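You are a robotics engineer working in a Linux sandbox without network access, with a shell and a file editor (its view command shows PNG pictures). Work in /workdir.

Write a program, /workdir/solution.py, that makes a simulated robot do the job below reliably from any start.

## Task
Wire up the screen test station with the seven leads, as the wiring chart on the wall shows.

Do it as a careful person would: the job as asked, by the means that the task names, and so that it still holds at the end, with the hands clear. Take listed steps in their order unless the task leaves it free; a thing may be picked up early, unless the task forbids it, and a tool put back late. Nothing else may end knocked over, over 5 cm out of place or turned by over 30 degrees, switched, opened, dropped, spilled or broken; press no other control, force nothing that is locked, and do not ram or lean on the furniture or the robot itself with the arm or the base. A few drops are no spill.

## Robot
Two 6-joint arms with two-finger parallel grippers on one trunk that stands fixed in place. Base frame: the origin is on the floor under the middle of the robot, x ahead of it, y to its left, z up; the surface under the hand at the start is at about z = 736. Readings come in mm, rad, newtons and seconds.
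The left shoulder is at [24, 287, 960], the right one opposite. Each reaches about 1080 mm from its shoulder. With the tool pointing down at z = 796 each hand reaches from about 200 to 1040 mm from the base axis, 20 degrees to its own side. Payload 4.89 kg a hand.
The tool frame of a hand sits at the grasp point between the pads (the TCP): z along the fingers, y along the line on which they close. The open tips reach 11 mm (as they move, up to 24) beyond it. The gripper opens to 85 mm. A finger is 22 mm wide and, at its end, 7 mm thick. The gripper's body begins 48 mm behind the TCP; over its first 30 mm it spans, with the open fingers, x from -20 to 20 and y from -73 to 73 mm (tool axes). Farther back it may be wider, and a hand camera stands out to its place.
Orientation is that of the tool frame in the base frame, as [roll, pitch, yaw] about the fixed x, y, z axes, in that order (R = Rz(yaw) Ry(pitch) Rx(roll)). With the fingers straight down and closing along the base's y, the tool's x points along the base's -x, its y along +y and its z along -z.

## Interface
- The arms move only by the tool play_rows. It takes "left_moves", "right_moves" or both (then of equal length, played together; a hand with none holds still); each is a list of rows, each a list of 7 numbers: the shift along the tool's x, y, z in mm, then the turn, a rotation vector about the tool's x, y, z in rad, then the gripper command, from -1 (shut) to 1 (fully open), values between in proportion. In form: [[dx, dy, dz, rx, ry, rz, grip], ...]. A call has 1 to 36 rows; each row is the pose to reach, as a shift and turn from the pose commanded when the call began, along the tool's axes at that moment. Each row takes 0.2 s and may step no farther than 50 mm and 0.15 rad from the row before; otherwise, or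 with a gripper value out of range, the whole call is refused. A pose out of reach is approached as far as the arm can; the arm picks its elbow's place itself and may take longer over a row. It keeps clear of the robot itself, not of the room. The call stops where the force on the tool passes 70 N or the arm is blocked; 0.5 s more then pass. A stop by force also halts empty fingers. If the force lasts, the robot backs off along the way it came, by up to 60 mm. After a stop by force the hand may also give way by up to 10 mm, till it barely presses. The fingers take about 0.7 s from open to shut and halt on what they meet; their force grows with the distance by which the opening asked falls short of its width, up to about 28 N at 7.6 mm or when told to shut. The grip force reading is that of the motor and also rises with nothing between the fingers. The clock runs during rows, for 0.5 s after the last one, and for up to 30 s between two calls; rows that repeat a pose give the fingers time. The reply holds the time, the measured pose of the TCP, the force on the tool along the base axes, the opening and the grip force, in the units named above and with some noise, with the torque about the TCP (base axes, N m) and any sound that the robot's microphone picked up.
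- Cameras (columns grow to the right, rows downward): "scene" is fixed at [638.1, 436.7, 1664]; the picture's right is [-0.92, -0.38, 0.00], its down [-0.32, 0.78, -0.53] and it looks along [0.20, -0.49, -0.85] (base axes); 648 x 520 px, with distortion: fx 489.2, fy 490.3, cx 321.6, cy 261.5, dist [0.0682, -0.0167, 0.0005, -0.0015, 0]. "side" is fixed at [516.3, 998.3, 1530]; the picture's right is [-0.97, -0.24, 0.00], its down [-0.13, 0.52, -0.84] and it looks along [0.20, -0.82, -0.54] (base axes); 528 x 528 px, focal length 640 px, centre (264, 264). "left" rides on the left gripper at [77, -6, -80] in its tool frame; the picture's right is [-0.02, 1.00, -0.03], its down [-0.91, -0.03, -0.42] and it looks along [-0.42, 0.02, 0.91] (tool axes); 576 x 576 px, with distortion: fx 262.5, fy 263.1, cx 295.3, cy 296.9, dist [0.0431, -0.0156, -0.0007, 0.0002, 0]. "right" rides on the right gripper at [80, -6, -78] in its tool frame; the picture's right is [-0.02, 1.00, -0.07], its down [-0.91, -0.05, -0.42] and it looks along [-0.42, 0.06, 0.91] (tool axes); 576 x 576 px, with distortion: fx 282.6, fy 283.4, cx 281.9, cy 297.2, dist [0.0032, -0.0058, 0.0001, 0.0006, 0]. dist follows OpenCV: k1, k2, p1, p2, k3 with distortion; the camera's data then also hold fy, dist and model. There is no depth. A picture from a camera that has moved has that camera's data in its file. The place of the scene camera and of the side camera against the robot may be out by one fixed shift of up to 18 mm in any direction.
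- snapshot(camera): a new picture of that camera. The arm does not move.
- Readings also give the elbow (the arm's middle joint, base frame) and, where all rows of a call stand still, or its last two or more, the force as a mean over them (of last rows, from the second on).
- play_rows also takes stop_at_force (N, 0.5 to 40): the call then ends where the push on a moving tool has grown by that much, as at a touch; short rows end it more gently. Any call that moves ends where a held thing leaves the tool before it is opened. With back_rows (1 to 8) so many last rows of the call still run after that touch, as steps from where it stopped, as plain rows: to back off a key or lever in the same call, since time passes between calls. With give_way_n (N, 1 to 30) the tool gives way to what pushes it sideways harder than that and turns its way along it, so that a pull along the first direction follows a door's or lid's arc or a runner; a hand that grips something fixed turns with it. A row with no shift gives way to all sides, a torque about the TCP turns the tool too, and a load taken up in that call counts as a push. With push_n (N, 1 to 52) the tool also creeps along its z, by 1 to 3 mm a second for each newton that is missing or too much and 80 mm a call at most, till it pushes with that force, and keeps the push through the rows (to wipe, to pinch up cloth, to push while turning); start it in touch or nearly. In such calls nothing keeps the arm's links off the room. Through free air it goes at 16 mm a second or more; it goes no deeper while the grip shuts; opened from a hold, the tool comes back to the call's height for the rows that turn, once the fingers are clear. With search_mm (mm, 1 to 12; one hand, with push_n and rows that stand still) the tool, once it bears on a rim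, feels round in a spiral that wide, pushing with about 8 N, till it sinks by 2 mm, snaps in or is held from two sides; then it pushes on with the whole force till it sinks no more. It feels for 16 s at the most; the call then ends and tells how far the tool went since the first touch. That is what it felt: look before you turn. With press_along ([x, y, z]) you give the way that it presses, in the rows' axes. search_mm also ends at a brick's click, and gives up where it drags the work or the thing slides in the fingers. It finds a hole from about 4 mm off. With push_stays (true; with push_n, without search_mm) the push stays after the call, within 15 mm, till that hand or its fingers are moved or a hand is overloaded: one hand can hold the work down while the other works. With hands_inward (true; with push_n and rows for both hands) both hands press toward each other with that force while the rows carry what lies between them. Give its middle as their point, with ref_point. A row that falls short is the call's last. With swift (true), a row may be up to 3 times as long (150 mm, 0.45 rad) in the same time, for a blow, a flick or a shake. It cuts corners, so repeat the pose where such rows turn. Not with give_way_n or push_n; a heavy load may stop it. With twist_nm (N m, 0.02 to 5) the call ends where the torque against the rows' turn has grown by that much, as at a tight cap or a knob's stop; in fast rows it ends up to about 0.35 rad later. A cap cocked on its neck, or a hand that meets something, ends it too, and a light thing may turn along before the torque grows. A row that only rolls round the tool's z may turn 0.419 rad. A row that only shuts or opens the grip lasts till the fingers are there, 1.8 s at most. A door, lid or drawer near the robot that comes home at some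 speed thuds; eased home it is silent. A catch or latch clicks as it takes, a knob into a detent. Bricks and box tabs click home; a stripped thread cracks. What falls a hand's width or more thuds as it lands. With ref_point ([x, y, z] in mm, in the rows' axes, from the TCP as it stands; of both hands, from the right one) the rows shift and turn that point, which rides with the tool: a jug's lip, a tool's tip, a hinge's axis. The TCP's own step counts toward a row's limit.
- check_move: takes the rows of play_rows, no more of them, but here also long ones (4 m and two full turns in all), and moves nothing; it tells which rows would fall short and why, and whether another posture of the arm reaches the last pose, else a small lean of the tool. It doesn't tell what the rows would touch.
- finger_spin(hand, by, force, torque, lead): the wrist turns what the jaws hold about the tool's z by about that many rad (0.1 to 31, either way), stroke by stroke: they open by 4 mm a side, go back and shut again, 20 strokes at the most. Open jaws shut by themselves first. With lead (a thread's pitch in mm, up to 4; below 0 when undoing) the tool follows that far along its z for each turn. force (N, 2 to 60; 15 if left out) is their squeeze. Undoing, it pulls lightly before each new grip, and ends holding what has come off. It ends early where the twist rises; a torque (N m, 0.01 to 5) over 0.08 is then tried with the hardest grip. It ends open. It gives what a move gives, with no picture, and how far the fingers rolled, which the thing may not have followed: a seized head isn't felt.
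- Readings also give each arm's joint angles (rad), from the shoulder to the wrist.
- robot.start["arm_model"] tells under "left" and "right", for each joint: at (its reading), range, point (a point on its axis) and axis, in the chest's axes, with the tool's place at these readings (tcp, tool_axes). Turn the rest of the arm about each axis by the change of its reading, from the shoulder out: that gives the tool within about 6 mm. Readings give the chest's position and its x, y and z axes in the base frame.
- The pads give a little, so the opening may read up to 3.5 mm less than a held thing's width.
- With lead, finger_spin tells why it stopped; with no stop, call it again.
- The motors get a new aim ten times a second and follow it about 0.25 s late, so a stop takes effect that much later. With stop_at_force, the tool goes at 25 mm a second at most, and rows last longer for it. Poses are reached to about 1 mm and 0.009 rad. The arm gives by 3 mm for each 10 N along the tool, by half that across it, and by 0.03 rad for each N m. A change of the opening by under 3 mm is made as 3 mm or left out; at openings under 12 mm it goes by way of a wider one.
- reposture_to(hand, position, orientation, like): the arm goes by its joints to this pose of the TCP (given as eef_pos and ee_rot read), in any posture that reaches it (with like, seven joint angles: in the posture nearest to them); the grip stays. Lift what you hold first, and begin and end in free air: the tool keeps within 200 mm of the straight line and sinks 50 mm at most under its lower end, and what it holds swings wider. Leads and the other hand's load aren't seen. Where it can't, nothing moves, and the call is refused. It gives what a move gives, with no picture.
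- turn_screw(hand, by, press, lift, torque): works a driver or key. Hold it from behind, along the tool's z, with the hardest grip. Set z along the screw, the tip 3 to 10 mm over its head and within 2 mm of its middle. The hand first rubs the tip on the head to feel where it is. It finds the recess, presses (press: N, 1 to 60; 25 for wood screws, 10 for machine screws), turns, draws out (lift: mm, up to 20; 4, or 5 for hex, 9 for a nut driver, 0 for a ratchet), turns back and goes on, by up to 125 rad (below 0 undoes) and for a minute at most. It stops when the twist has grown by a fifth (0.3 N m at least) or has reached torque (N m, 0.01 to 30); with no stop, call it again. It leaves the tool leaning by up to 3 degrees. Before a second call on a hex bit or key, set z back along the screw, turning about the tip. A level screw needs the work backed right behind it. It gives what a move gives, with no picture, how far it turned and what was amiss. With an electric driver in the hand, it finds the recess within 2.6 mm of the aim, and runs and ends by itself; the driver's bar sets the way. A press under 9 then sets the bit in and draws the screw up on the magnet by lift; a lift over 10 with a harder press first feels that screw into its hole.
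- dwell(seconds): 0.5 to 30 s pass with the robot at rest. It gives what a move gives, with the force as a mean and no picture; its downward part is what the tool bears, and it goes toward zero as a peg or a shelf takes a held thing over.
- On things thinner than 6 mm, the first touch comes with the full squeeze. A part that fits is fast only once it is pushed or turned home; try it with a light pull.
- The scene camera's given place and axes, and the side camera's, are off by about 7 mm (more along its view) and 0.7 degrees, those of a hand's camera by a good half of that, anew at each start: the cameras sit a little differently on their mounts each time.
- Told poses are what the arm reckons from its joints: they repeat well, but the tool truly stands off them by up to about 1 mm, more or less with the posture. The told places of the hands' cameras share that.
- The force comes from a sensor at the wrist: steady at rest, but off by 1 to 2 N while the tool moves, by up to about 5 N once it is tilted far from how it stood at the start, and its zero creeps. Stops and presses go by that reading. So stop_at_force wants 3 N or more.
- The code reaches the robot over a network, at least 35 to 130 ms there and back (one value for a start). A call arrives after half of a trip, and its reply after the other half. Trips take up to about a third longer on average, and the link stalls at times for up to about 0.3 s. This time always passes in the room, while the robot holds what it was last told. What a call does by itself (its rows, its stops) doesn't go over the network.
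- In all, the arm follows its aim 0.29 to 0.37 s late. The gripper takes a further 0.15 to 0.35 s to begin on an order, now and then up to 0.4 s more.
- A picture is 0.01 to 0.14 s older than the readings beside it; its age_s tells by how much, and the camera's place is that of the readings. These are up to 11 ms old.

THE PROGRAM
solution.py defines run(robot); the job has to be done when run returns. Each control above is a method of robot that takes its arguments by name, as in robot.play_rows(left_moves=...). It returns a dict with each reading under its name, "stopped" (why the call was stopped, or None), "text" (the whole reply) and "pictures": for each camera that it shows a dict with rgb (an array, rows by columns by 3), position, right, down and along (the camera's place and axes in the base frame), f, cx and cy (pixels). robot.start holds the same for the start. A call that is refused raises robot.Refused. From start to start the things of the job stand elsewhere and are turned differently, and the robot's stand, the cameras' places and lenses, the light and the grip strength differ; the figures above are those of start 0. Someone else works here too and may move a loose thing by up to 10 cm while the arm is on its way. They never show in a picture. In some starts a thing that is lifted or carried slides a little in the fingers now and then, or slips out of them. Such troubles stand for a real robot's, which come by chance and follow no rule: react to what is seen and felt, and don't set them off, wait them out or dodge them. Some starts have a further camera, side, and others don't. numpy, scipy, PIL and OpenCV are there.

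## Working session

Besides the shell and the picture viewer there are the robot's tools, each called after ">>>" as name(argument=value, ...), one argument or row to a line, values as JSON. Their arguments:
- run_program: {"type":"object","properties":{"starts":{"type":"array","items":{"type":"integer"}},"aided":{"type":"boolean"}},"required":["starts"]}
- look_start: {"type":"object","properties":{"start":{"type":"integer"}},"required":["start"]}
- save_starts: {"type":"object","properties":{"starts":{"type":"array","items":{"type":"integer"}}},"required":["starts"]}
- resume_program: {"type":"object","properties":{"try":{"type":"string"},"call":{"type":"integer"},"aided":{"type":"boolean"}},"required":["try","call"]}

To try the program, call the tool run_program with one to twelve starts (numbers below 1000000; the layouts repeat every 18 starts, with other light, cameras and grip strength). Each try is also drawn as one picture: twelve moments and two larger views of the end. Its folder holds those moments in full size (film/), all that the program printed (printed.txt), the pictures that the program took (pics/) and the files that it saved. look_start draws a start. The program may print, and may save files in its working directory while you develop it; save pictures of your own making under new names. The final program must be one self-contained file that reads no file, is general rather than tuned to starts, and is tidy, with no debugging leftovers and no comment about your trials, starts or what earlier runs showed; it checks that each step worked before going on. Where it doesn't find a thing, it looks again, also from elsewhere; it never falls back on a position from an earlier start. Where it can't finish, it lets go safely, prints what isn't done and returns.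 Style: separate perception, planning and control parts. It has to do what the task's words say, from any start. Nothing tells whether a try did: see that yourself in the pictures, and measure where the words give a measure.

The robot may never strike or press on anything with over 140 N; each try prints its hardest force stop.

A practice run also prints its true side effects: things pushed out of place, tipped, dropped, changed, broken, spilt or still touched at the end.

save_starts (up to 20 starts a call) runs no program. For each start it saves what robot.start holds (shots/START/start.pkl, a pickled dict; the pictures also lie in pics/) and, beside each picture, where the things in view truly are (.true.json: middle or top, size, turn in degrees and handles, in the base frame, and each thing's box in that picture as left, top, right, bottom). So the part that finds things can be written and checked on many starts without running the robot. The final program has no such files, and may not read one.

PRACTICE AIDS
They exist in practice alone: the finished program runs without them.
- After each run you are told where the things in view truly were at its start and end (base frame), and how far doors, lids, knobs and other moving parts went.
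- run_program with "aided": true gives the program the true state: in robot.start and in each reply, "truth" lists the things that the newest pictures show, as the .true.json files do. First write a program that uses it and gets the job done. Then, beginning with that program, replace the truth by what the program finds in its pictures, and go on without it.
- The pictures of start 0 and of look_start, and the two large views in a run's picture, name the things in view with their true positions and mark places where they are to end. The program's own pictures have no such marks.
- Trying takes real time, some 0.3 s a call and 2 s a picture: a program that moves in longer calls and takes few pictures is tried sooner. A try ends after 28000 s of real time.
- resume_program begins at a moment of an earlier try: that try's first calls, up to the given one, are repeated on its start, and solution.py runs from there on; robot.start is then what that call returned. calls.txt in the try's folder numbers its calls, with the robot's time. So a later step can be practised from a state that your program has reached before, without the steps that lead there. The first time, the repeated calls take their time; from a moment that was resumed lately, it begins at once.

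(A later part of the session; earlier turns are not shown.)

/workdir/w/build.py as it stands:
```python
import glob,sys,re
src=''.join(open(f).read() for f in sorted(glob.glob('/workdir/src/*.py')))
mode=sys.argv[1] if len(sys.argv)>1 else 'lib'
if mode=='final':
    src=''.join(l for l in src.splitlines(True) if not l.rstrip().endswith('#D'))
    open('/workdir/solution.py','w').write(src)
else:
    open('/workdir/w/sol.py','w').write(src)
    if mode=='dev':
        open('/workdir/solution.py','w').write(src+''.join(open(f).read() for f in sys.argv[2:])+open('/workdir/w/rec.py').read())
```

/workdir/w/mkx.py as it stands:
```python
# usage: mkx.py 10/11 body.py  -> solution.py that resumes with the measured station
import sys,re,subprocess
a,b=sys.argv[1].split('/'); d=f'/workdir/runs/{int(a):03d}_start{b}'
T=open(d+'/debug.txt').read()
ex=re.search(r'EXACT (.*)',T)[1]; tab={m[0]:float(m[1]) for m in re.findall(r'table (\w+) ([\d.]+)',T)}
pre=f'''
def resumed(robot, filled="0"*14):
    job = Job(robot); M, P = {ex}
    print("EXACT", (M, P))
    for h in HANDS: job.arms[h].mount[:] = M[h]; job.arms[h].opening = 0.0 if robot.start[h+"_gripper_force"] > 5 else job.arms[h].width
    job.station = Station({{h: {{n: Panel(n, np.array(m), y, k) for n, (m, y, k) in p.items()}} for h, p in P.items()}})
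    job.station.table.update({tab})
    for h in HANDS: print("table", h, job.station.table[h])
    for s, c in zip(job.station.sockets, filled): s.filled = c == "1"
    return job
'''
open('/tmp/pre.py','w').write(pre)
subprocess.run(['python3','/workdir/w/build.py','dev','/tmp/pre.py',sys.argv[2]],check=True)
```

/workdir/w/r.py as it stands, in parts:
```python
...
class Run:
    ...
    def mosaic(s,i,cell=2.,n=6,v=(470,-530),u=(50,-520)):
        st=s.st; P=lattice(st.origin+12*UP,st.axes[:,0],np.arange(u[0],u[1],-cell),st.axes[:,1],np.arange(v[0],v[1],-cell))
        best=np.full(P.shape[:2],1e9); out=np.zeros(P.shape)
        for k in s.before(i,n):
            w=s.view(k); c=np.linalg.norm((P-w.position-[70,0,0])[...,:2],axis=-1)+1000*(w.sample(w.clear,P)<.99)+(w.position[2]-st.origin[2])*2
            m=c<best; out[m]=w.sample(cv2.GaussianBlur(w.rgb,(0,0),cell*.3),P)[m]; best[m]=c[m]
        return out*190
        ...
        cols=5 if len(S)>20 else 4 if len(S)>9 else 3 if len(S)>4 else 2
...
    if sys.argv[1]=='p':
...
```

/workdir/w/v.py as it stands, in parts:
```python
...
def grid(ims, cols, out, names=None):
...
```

View /workdir/w/o.png

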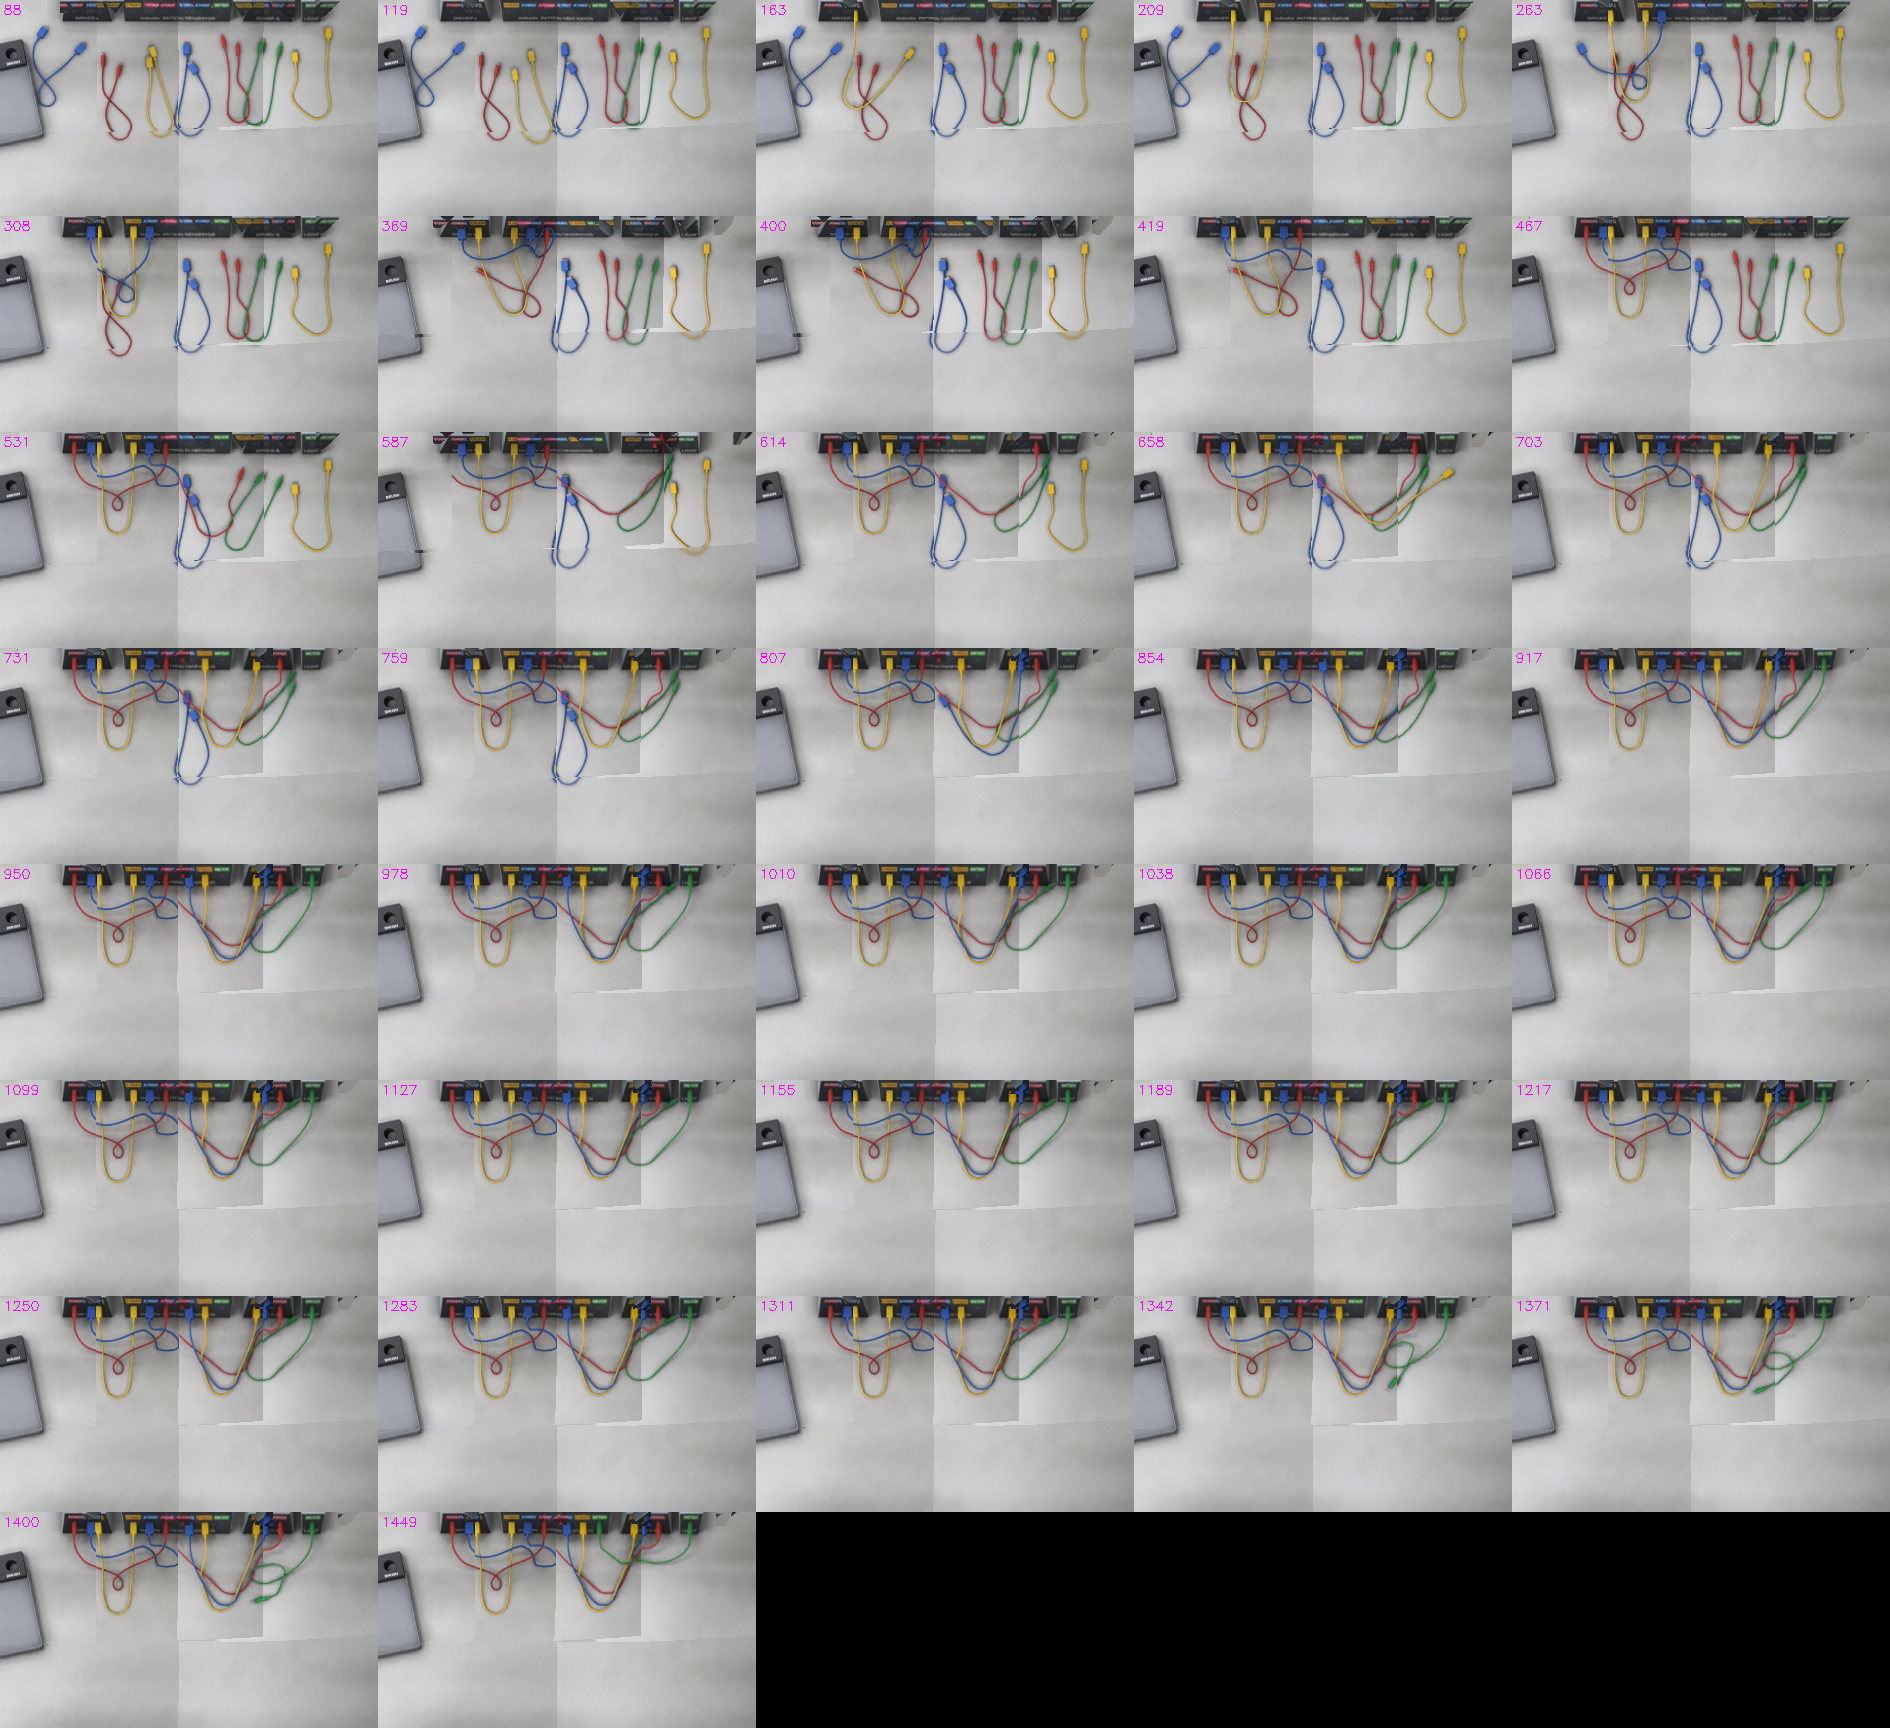

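```bash
cd /workdir/w && sed -i "s/S=\[int(a) for a in sys.argv\[3:\]\]/S=[R.before(int(a),1)[0] for a in sys.argv[3:]]/" r.py && python3 - <<'E'
import re
s=open('r.py').read()
s=s.replace("""        grid([R.mosaic(n,cols*.53) for n in S],cols,'/workdir/w/o.png',S)""","""        if len(sys.argv)>5:
            v={'l':(420,-80),'r':(60,-440)}[sys.argv[5]]; cols=6 if len(S)>15 else 5 if len(S)>8 else 4
            grid([R.mosaic(n,cols*.3,v=v,u=(30,-370)) for n in S],cols,'/workdir/w/o.png',S)
        else: grid([R.mosaic(n,cols*.53) for n in S],cols,'/workdir/w/o.png',S)""")
open('r.py','w').write(s)
E
cat > st.py <<'E'
import sys,re
a,b=sys.argv[1].split('/'); lo,hi=(map(int,sys.argv[2:4]) if len(sys.argv)>3 else (0,9999))
o=''
for l in open(f'/workdir/runs/{int(a):03d}_start{b}/debug.txt'):
    m=re.match(r'\[(\d+) \d+s\] (.*)',l)
    if not m or not lo<=int(m[1])<=hi: continue
    t=re.sub(r'\.\d*|[\'(),]','',m[2]); t=re.sub(r' +',' ',t).replace('[ ','[').replace(' ]',']').replace('pattern generator','gen')
    if 'STEP' in t: o+='\n'+m[1]+' '+re.sub(r'\[.*\] -> |STEP ','',t)
    elif t.startswith(('plug','park','!')): o+=' | '+(t[:15] if 'carry' in t else t[:70])
    elif 'heard' in t and 'None' in t: o+=' '+t.split()[-1][:-1].upper()
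print(o)
E
python3 st.py 10/11 80 545; python3 st.py 10/11 1160 1600; python3 r.py m 10/11 80 550 l
```

```text
86 red A driver A left | plug [-55 133 7] [-52 1 -0] 0 hold 0 True 0 None | ! no click red [3 -1 -0] 17 16 | ! no click red [2 -0 5] 54 50
151 red A gen left | plug [-94 125 6] [-45 0 0] 0 hold 0 True 0 None | ! no click red [3 -0 0] 17 16 | ! no click red [4 1 6] 51 50
216 yellow A driver A left | plug [-112 92 6] [-7 1 -3] 0 hold 2 True 1 [0 -20 -11] | ! slid yellow lead A in the driver A [-2 -0 0] | ! no click yellow [1 0 0] 21 16
266 yellow A gen left | plug [-150 17 6] [-90 1 3] 0 hold 0 True 0 [0 20 -11] SNAP
312 blue A gen left | plug [-51 307 7] [50 -5 -0] 0 hold 0 False 3 [0 20 -15] | park [-146 256 0] 29 -52 0
343 blue A gen left | plug [-135 286 10] [8 0 -27] 0 hold 9 False 3 None | park [-202 288 0] 29 -10 0
372 blue A gen left | plug [-124 286 10] [-8 1 -25] 0 hold 8 False 4 [0 20 -11] | ! missed blue A 8 0
400 blue A driver A left | plug [-152 334 6] [45 0 -1] 0 hold 0 True 0 None SNAP | ! doubts 0 [yellow lead A in the driver A 2]
457 blue A gen left | plug [-129 292 10] [4 1 -26] 0 hold 4 False 8 [0 20 -17] | ! rough blue A 4 8 19 | park [-188 254 0] 29 -7 0
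488 blue A gen left | plug [-192 266 10] [28 1 -3] 0 hold 0 True 0 None | ! rough blue A 0 0 21 | park [-204 202 0] 30 -31 0
517 blue A gen left | plug [-222 210 11] [46 0 -18] 0 hold 0 True 0 None | ! rough blue A 0 0 21 | park [-250 144 0] 29 -49 0

1163 blue A gen left | plug [-259 138 13] [92 -15 -16] 0 hold 0 True 0 None | ! rough blue A 0 0 21 | park [-280 100 0] 30 -95 0
1192 blue A gen left | plug [-288 91 16] [90 -31 -21] 0 hold 1 False 4 None | park [-314 130 0] 29 -93 0
1221 blue A gen left | plug [-308 121 15] [74 -31 -24] 0 hold 1 False 3 None | park [-250 74 0] 30 -77 0
1250 blue A gen left | plug [-260 73 14] [28 -21 86] 0 hold 8 False 4 [0 -20 -24] | ! missed blue A 8 0
1278 blue A gen left | plug [-259 82 15] [7 -23 86] 0 hold 7 False 4 [0 -20 -26] | ! missed blue A 7 1 | ! doubts 0 [yellow lead A in the driver A 2] | ! doubts 1 [yellow lead A in the driver A 2]
1318 ! press yellow lead A in the driver A 2 left | ! no click yellow [4 0 -1] 10 50
1342 blue A gen left | plug [-261 88 15] [16 -21 88] 0 hold 9 False 3 None | ! missed blue A 9 0
1368 blue A gen left | plug [-261 88 15] [16 -21 89] 0 hold 6 False 4 [0 20 -24] | ! missed blue A 6 0
1396 blue A gen left | plug [-248 78 12] [47 -4 -53] 0 hold 0 False 3 None | park [-294 86 0] 30 -50 40
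1425 blue A gen left | plug [-295 93 14] [86 -30 -16] 0 hold 0 False 3 None | park [-224 64 0] 30 -88 0
1454 blue A gen left | plug [-235 65 11] [32 -1 106] 0 hold 0 False 3 [0 22 -19] | park [-286 74 0] 29 -35 -40 THUD
1485 blue A gen left | plug [-284 98 6] [-45 -0 -3] 0 hold 0 True 0 [0 -20 -12] | ! missed blue A 0 26
1512 blue A gen left | plug [-284 109 7] [-55 -0 3] 0 hold 1 True 1 [0 -20 -13] | ! missed blue A 1 26 | ! doubts 0 [red lead A in the gen 2]
```

View /workdir/w/o.png

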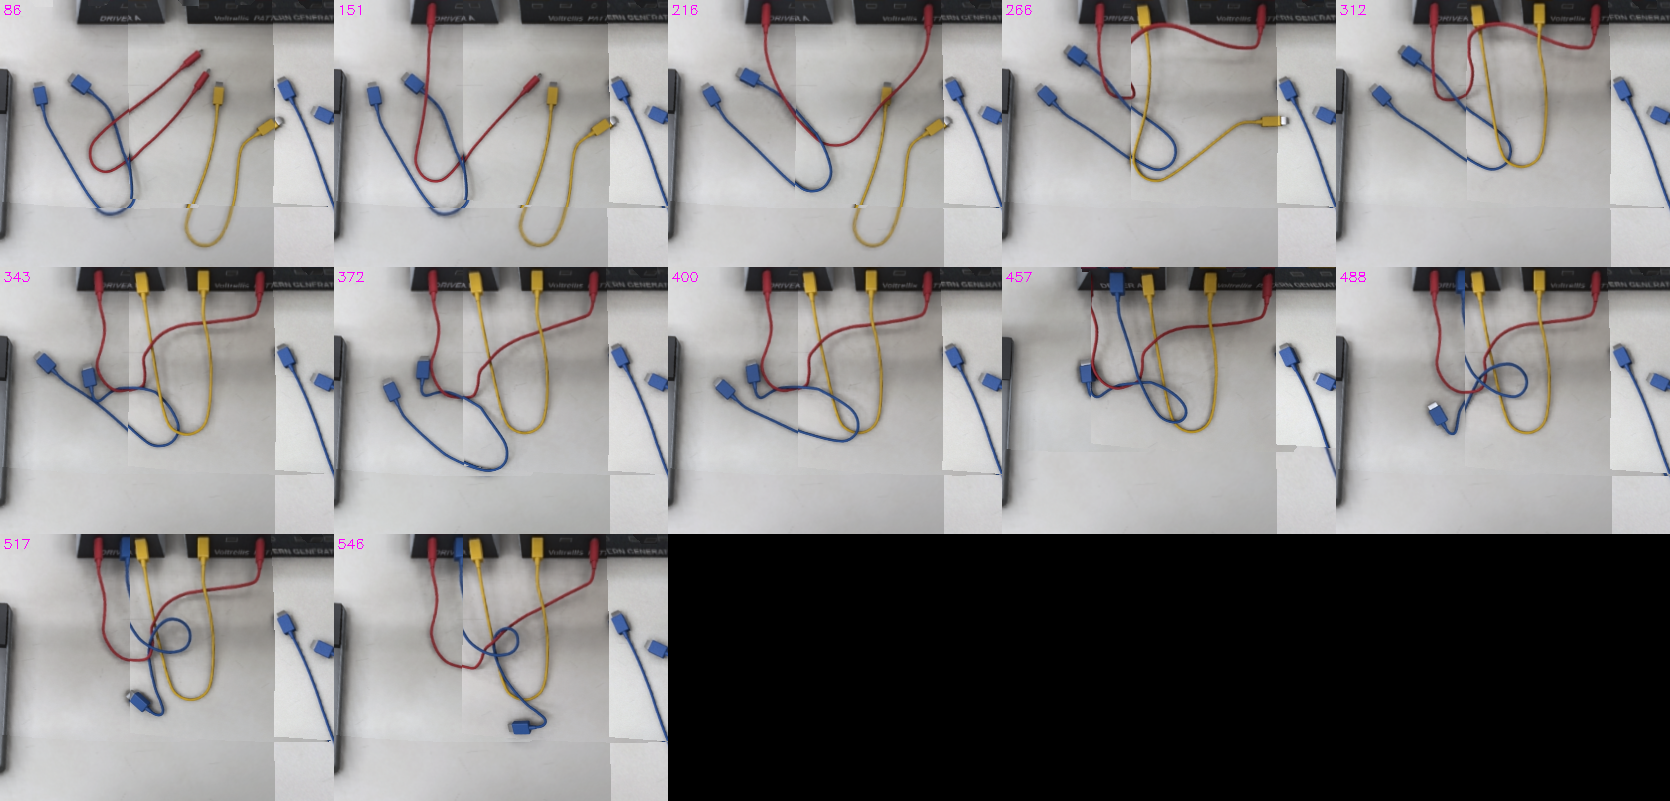

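```bash
cd /workdir/w && python3 st.py 10/12 80 640; python3 st.py 10/12 920 1500; python3 r.py m 10/12 80 650 l; cp o.png o1.png; python3 r.py m 10/12 920 1500 l; python3 -c "
import cv2,numpy as np
a,b=cv2.imread('o1.png'),cv2.imread('o.png'); w=max(a.shape[1],b.shape[1])
cv2.imwrite('o.png',np.vstack([np.pad(x,((0,0),(0,w-x.shape[1]),(0,0))) for x in (a,b)]))"
```

```text
85 yellow A driver A left | plug [-65 103 6] [4 1 3] 0 hold 0 True 0 None SNAP
130 yellow A gen left | plug [-56 59 6] [-20 1 -4] 0 hold 0 True 0 None | ! no click yellow [4 0 0] 21 16 SNAP
189 blue A gen left | plug [-53 254 7] [-35 2 -1] 0 hold 8 False 4 [0 -20 -7] | park [-100 246 0] 30 32 0
220 blue A gen left | plug [-84 261 6] [17 1 -1] 0 hold 4 False 11 None | ! missed blue A 4 25
245 blue A gen left | plug [-85 261 7] [20 1 -0] 0 hold 4 False 20 None | ! missed blue A 4 25
270 blue A gen left | plug [-85 261 7] [20 1 0] 0 hold 6 False 7 [0 -20 -7] | ! missed blue A 6 0
298 blue A gen left | plug [-86 278 6] [21 1 -0] 0 hold 4 False 25 None | ! missed blue A 4 26
323 blue A driver A left | plug [-105 288 9] [22 5 -1] 0 hold 5 False 3 None | park [-100 236 0] 26 -27 0
352 red A driver A left | plug [-111 146 7] [0 0 -0] 0 hold 6 False 4 [0 20 -8] | park [-182 270 0] 30 -5 0 | ! carry stopped | ! caught [5 -2 -1] [614 245 813]
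389 red A gen left | plug [-129 123 7] [-1 0 0] 0 hold 0 True 0 [0 -20 -11] | ! no click red [4 -0 -0] 16 16 SNAP
447 red A driver A left | plug [-153 222 7] [30 0 -0] 0 hold 5 False 4 [0 -30 -8] | ! missed red A 5 14
474 red A driver A left | plug [-146 219 7] [53 1 -0] 0 hold 2 True 2 [0 -38 -12] | ! missed red A 2 17
501 red A driver A left | plug [-145 218 7] [53 2 -0] 0 hold 6 False 3 None | park [-174 274 0] 29 -57 0 | ! carry stopped | ! caught [2 -1 -0] [618 244 821]
536 red A driver A left | plug [-181 249 14] [76 -0 0] 0 hold 8 False 3 None | park [-216 280 0] 28 -81 0 | ! carry stopped
566 red A driver A left | plug [-179 235 15] [70 1 -0] 0 hold 8 False 4 [0 -20 -15] | park [-202 278 0] 29 -74 0 | ! carry stopped
598 green meter gen right | plug [-60 -224 7] [9 0 -0] 0 hold 0 True 0 None SNAP

926 red B gen right | plug [-41 -143 7] [-33 0 0] 0 hold 0 True 0 None | ! carry stopped | park [-100 -33 0] 29 12 0 | ! carry stopped
961 red B driver B right | plug [-82 -208 7] [6 1 0] 0 hold 2 True 3 [0 -20 -14] SNAP
1008 red B gen left | plug [-90 -88 25] [9 15 -0] 0 hold 12 False 13 None | ! rough red B 12 13 2 | park [-136 -45 0] 29 -13 0 | ! carry stopped
1038 red B gen left | plug [-92 -90 9] [36 -4 -0] 0 hold 4 False 7 [0 36 -15] | ! rough red B 4 7 11 | park [-134 -43 0] 30 -41 0
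1069 red B gen left | plug [-110 -29 8] [32 -1 0] 0 hold 0 True 0 None SNAP
1113 red A driver A left | plug [-187 229 12] [57 -2 -0] 0 hold 14 False 4 None | park [-186 278 0] 29 -62 0 | ! carry stopped
1143 red A driver A left | plug [-189 220 7] [-2 -0 -0] 0 hold 6 False 4 [0 -18 -9] | park [-182 278 0] 29 -1 0
1174 red A driver A left | plug [-195 284 10] [26 -14 -1] 0 hold 13 False 5 [0 -20 -17] | park [-210 222 0] 29 -30 0
1205 red A driver A left | plug [-273 181 7] [168 -0 0] 0 hold 0 False 3 None | park [-276 214 0] 30 -103 0
1234 red A driver A left | plug [-278 214 12] [100 -22 -1] 0 hold 0 True 0 [0 -20 -17] | ! slid red lead A in the driver A [-2 0 1] | ! no click red [4 -0 0] 16 16 | ! no click red [2 -0 5] 54 50
1303 blue A gen left | plug [-87 263 7] [1 1 6] 0 hold 9 False 4 [0 -20 -8] | ! missed blue A 9 0
1331 blue A gen left | plug [-92 265 5] [-0 -4 111] 0 hold 5 False 7 [0 -20 -8] | ! rough blue A 5 7 6 | park [-112 226 0] 28 -5 -40
1362 blue A gen left | plug [-111 225 7] [-7 0 -4] 0 hold 0 True 0 None | ! no click blue [3 0 0] 17 16 SNAP
1426 blue A driver A left | plug [-102 263 7] [65 -0 -7] 0 hold 0 True 0 [0 -20 -13] SNAP
```

View /workdir/w/o.png

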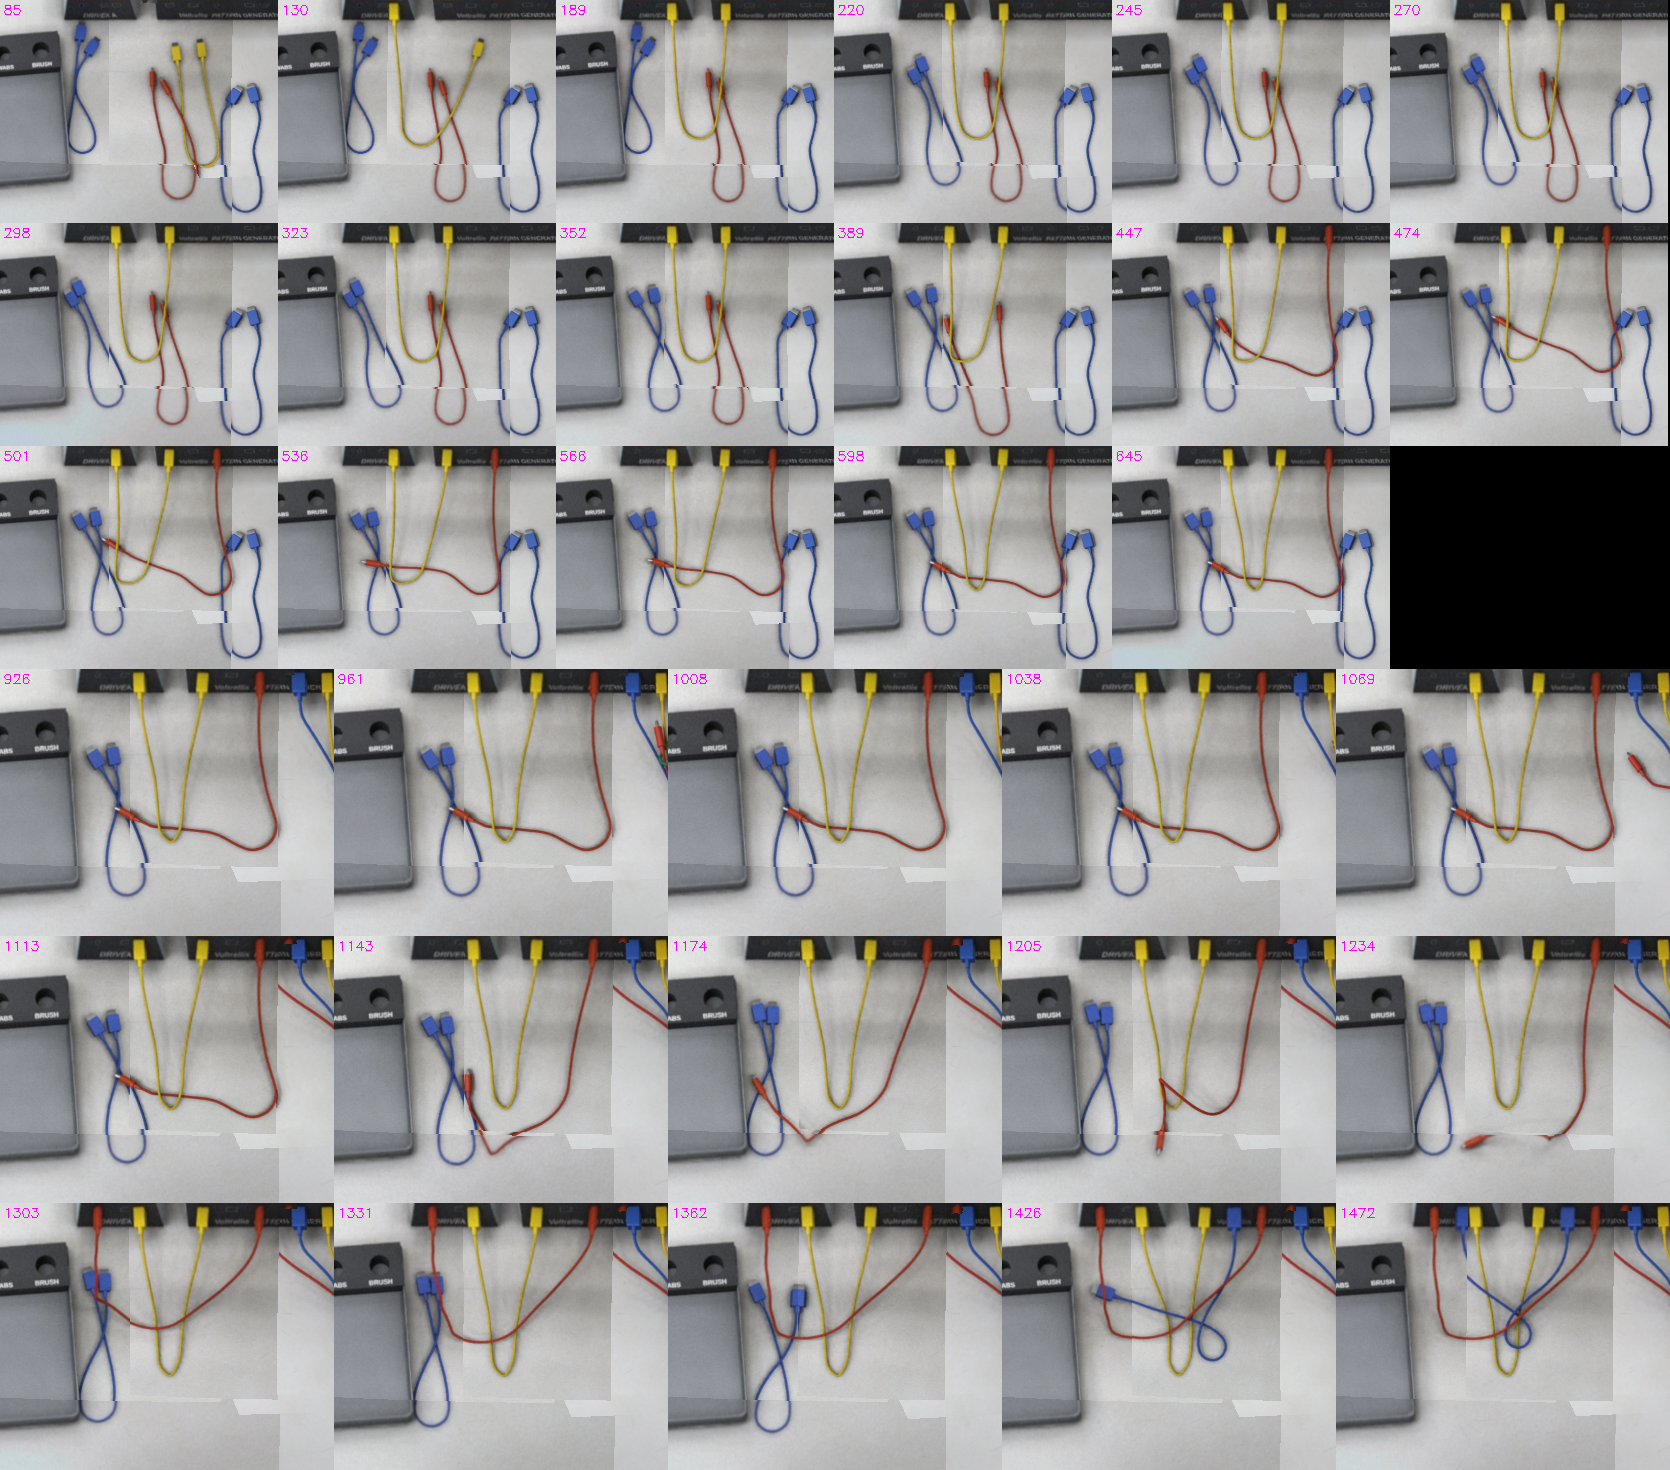

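```bash
cd /workdir/w && cat > stack.py <<'E'
import cv2,numpy as np,sys
I=[cv2.imread(f) for f in sys.argv[1:]]; w=max(a.shape[1] for a in I)
cv2.imwrite('/workdir/w/o.png',np.vstack([np.pad(x,((0,8),(0,w-x.shape[1]),(0,0))) for x in I]))
E
python3 st.py 10/4 230 660;  python3 st.py 10/8 430 640 | uniq -f1; python3 st.py 10/7 570 770; python3 r.py m 10/4 230 660 l; cp o.png o1.png; python3 r.py m 10/8 540 700 l; cp o.png o2.png; python3 r.py m 10/7 570 830 r; cp o.png o3.png; python3 stack.py o1.png o2.png o3.png
```

```text
236 red A driver A left | plug [-16 157 6] [-33 0 0] 0 hold 8 False 3 None | park [-102 264 0] 30 37 0
289 red A gen left | plug [-58 154 6] [2 0 -0] 0 hold 0 True 0 None SNAP
334 red A driver A left | plug [-100 222 8] [50 -5 -0] 0 hold 8 False 4 [0 -20 -12] | ! carry stopped | park [-120 254 0] 29 -47 0 | ! carry stopped
367 red A driver A left | plug [-99 255 7] [47 -4 0] 0 hold 0 True 0 None | ! no click red [3 -1 -0] 17 16 SNAP
446 yellow A driver A left | plug [-110 72 15] [21 1 9] 0 hold 8 False 6 [0 12 -17] | park [-128 150 0] 30 -18 0
477 yellow A driver A left | plug [-122 157 6] [17 -2 4] 0 hold 0 True 0 None SNAP
521 yellow A gen left | plug [-106 83 8] [-15 0 -16] 0 hold 0 True 2 [0 22 -15] | ! missed yellow A 0 24
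548 yellow A gen left | plug [-112 42 6] [-36 0 -2] 0 hold 5 False 4 [0 -22 -8] | ! missed yellow A 5 0
576 yellow A gen left | plug [-92 64 5] [-27 0 -3] 0 hold 1 True 4 [0 34 -11] | ! missed yellow A 1 20
603 yellow A gen left | plug [-86 46 6] [-47 1 -2] 0 hold 2 True 1 [0 -24 -12] SNAP
649 green meter light meter right | plug [-126 -255 5] [-4 0 -0] 0 hold 0 True 0 None

434 red A gen left | ! no plug red A
566 blue A gen left | plug [-36 324 6] [43 -0 0] 0 hold 5 False 8 None | ! missed blue A 5 12
591 blue A gen left | plug [-36 323 6] [43 -0 0] 0 hold 5 False 9 None | ! missed blue A 5 12
616 blue A gen left | plug [-36 324 6] [42 -1 0] 0 hold 2 False 3 None | park [-180 133 0] 30 -42 0

575 blue B driver B right | plug [-111 -70 5] [-44 0 -2] 0 hold 5 False 3 None | park [-164 -64 0] 30 44 0
604 blue B driver B right | plug [-163 -76 5] [-42 1 -2] 0 hold 0 True 0 [0 20 -13] | ! no click blue [3 -0 0] 16 16 SNAP
660 blue B gen left | plug [-35 43 8] [-16 -14 -1] 0 hold 0 False 3 [0 20 -19] | ! parting stopped [-0 4 -19] [0 20 -19] | ! missed blue B 0 0
685 blue B gen left | plug [-31 46 8] [-11 -13 1] 0 hold 5 False 3 [0 20 -16] | ! missed blue B 5 14
712 blue B gen right | plug [-36 34 8] [-16 -22 -59] 0 hold 6 False 4 [0 20 -20] | ! missed blue B 6 0
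740 blue B gen right | plug [-36 21 9] [-22 -5 -50] 0 hold 7 False 4 [0 20 -15] | ! missed blue B 7 0
768 blue B gen right
```

View /workdir/w/o.png

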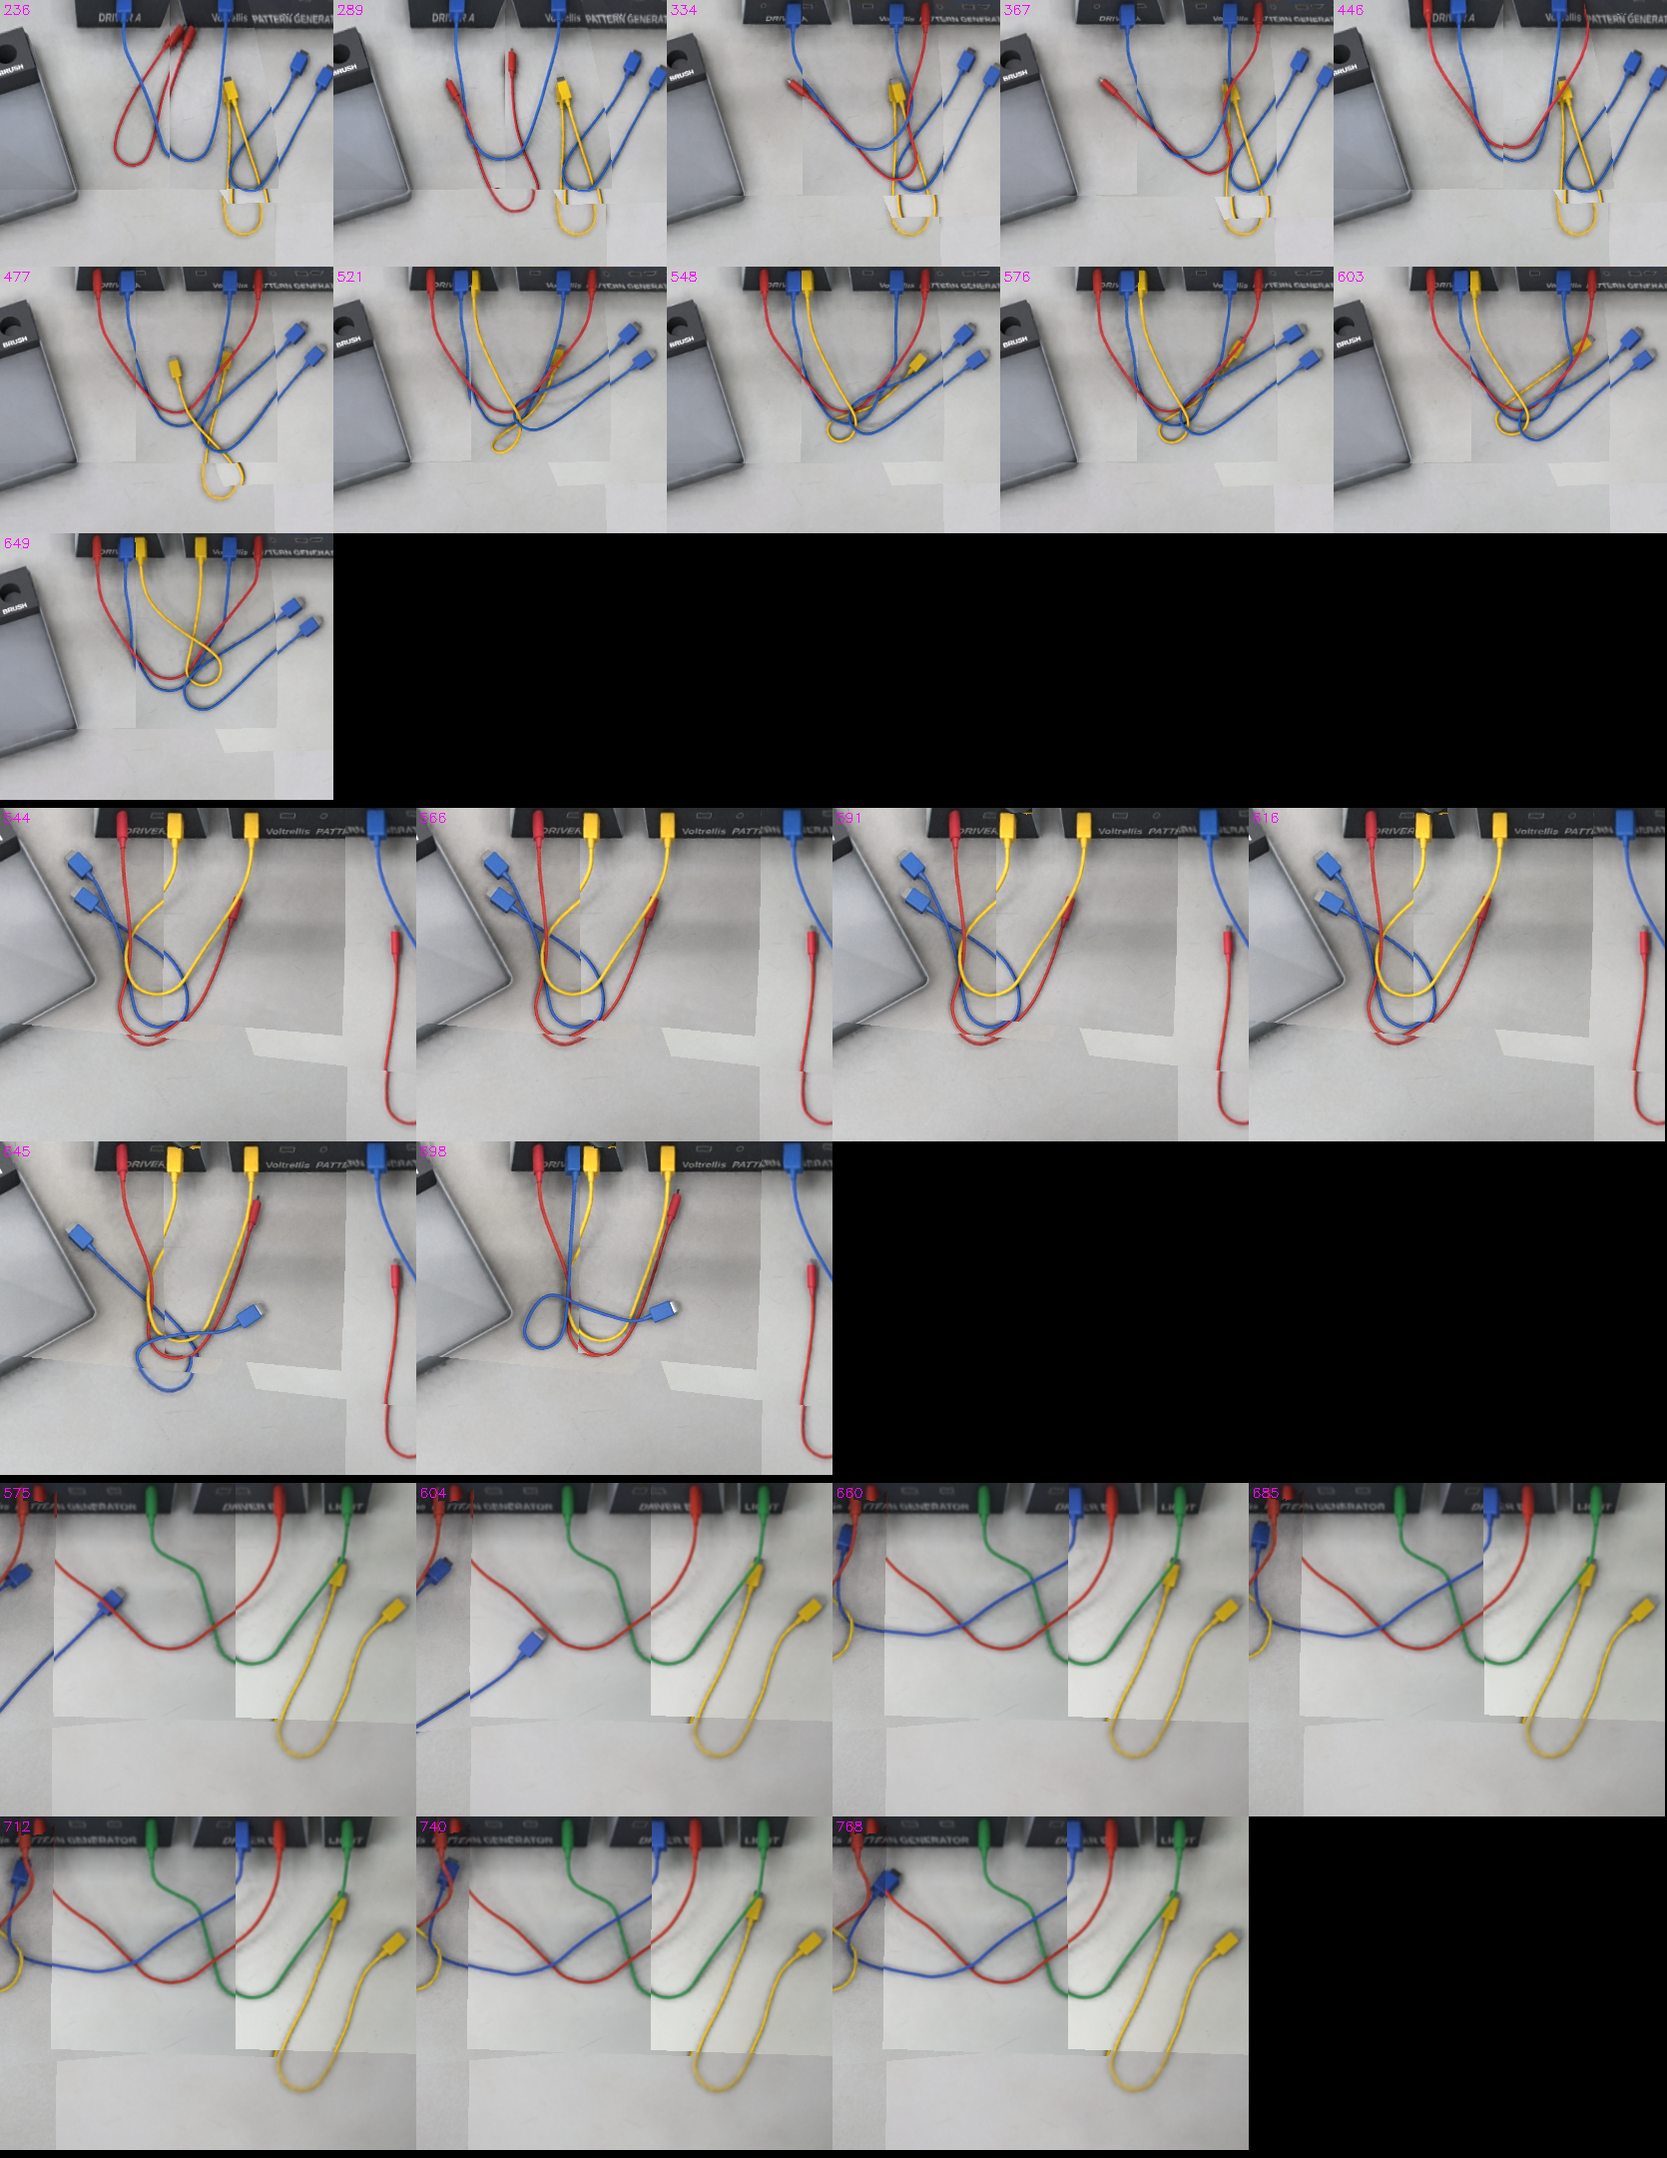

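```bash
cd /workdir && grep -hE "parted|down|missed" runs/010_start10/debug.txt | sed -n '/^\[71/p'; grep -hE "parted|down|missed" runs/010_start4/debug.txt | sed -n '/^\[5[2-8]/p'; cat > w/x2.py <<'E'
def run(robot):
    job = resumed(robot)
E
python3 w/mkx.py 10/10 w/x2.py
```

```text
[713 1064s] parted [  0.  -20.   -8.3] [-1.  -0.4 -0.2]
[714 1066s] down [ 0.3  0.5 -2.6] [-0.4 -0.6  2.8] opening 14.8/15.0
[715 1067s] ! missed ('green', 'meter') 10 0.0
[531 811s] parted [  0.   22.  -15.3] [1.1 0.8 0.5]
[532 813s] down [-0.4  0.1 -5.7] [0.6 0.3 1.9] opening 24.1/23.6
[532 813s] ! missed ('yellow', 'A') 0 24.1
[558 857s] parted [  0.  -22.   -8.1] [ 0.4 -0.4  0. ]
[559 859s] down [-0.6  0.4 -4. ] [-0.6 -0.5  2.5] opening 14.8/15.0
[560 860s] ! missed ('yellow', 'A') 5 0.0
[586 905s] parted [  0.   34.  -11.7] [1.4 1.1 0.3]
[587 906s] down [-0.5  0.2 -6.2] [0.6 0.2 0.9] opening 20.0/20.0
[587 906s] ! missed ('yellow', 'A') 1 20.0
```

>>> resume_program(
  try="010_start10",
  call=713,
)

```text
start 10: the program ran to its end; ended at 1065 s after 2 calls; force stops 0; side effects: ts b power lead is still touched; picture: runs/013_start10/film.png
truly, at the start (base frame, mm): blue video lead middle [618.0, 418.0, 758.0]; blue plug middle [737.0, 439.0, 755.0], turned -121.0 degrees; blue plug middle [700.0, 333.0, 755.0], turned -130.0 degrees; red power lead middle [548.0, 239.0, 753.0]; red plug middle [649.0, 229.0, 755.0], turned -103.0 degrees; red plug middle [672.0, 274.0, 755.0], turned -89.0 degrees; yellow touch lead middle [571.0, 117.0, 752.0]; yellow plug middle [673.0, 148.0, 754.0], turned -81.0 degrees; yellow plug middle [702.0, 141.0, 754.0], turned -71.0 degrees; blue video lead middle [575.0, 32.0, 752.0]; blue plug middle [714.0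, 54.0, 755.0], turned -85.0 degrees; blue plug middle [664.0, 33.0, 755.0], turned -55.0 degrees; red power lead middle [614.0, -84.0, 754.0]; red plug middle [741.0, -44.0, 755.0], turned -74.0 degrees; red plug middle [723.0, -85.0, 755.0], turned -85.0 degrees; green meter lead middle [610.0, -149.0, 753.0]
truly, at the end (base frame, mm): blue video lead middle [714.0, 181.0, 788.0]; blue plug middle [763.0, 320.0, 787.0], turned -85.0 degrees; blue plug middle [773.0, 159.0, 788.0], turned -88.0 degrees; red power lead middle [685.0, 236.0, 773.0]; red plug middle [776.0, 120.0, 788.0], turned -87.0 degrees; red plug middle [761.0, 360.0, 787.0], turned -86.0 degrees; yellow touch lead middle [649.0, 233.0, 767.0]; yellow plug middle [766.0, 280.0, 787.0], turned -86.0 degrees; yellow plug middle [771.0, 197.0, 787.0], turned -87.0 degrees; blue video lead middle [574.0, 33.0, 752.0]; blue plug middle [712.0, 54.0, 755.0], turned -83.0 degrees; blue plug middle [668.0, 32.0, 755.0], turned -60.0 degrees; red power lead middle [692.0, -64.0, 765.0]; red plug middle [778.0, 80.0, 787.0], turned -84.0 degrees; red plug middle [795.0, -198.0, 787.0], turned -88.0 degrees; green meter lead middle [671.0, -156.0, 753.0]
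real 2 cpu 1
```

>>> resume_program(
  try="010_start4",
  call=531,
)

```text
start 4: the program ran to its end; ended at 811 s after 2 calls; force stops 0; side effects: ts a video lead is still touched; ts a power lead is still touched; picture: runs/014_start4/film.png
truly, at the start (base frame, mm): blue video lead middle [610.0, 254.0, 743.0]; blue plug middle [691.0, 274.0, 744.0], turned -138.0 degrees; blue plug middle [748.0, 249.0, 744.0], turned -87.0 degrees; red power lead middle [628.0, 218.0, 741.0]; red plug middle [743.0, 153.0, 745.0], turned -128.0 degrees; red plug middle [717.0, 151.0, 745.0], turned -115.0 degrees; yellow touch lead middle [557.0, 34.0, 743.0]; yellow plug middle [676.0, 61.0, 744.0], turned -84.0 degrees; yellow plug middle [674.0, 56.0, 753.0], turned -69.0 degrees; blue video lead middle [611.0, -5.0, 743.0]; blue plug middle [730.0, -41.0, 744.0], turned -113.0 degrees; blue plug middle [709.0, -82.0, 744.0], turned -116.0 degrees; red power lead middle [606.0, -219.0, 741.0]; red plug middle [677.0, -140.0, 745.0], turned -16.0 degrees; red plug middle [740.0, -195.0, 745.0], turned -64.0 degrees; green meter lead middle [519.0, -246.0, 741.0]
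truly, at the end (base frame, mm): blue video lead middle [654.0, 129.0, 755.0]; blue plug middle [761.0, 227.0, 776.0], turned -84.0 degrees; blue plug middle [770.0, 66.0, 777.0], turned -87.0 degrees; red power lead middle [661.0, 134.0, 758.0]; red plug middle [759.0, 267.0, 777.0], turned -84.0 degrees; red plug middle [772.0, 28.0, 777.0], turned -88.0 degrees; yellow touch lead middle [620.0, 128.0, 759.0]; yellow plug middle [687.0, 52.0, 745.0], turned -101.0 degrees; yellow plug middle [763.0, 188.0, 777.0], turned -86.0 degrees; blue video lead middle [624.0, 43.0, 753.0]; blue plug middle [722.0, -38.0, 744.0], turned -126.0 degrees; blue plug middle [682.0, -58.0, 744.0], turned -142.0 degrees; red power lead middle [606.0, -219.0, 741.0]; red plug middle [677.0, -140.0, 745.0], turned -16.0 degrees; red plug middle [740.0, -195.0, 745.0], turned -64.0 degrees; green meter lead middle [519.0, -246.0, 741.0]
real 1 cpu 1
```

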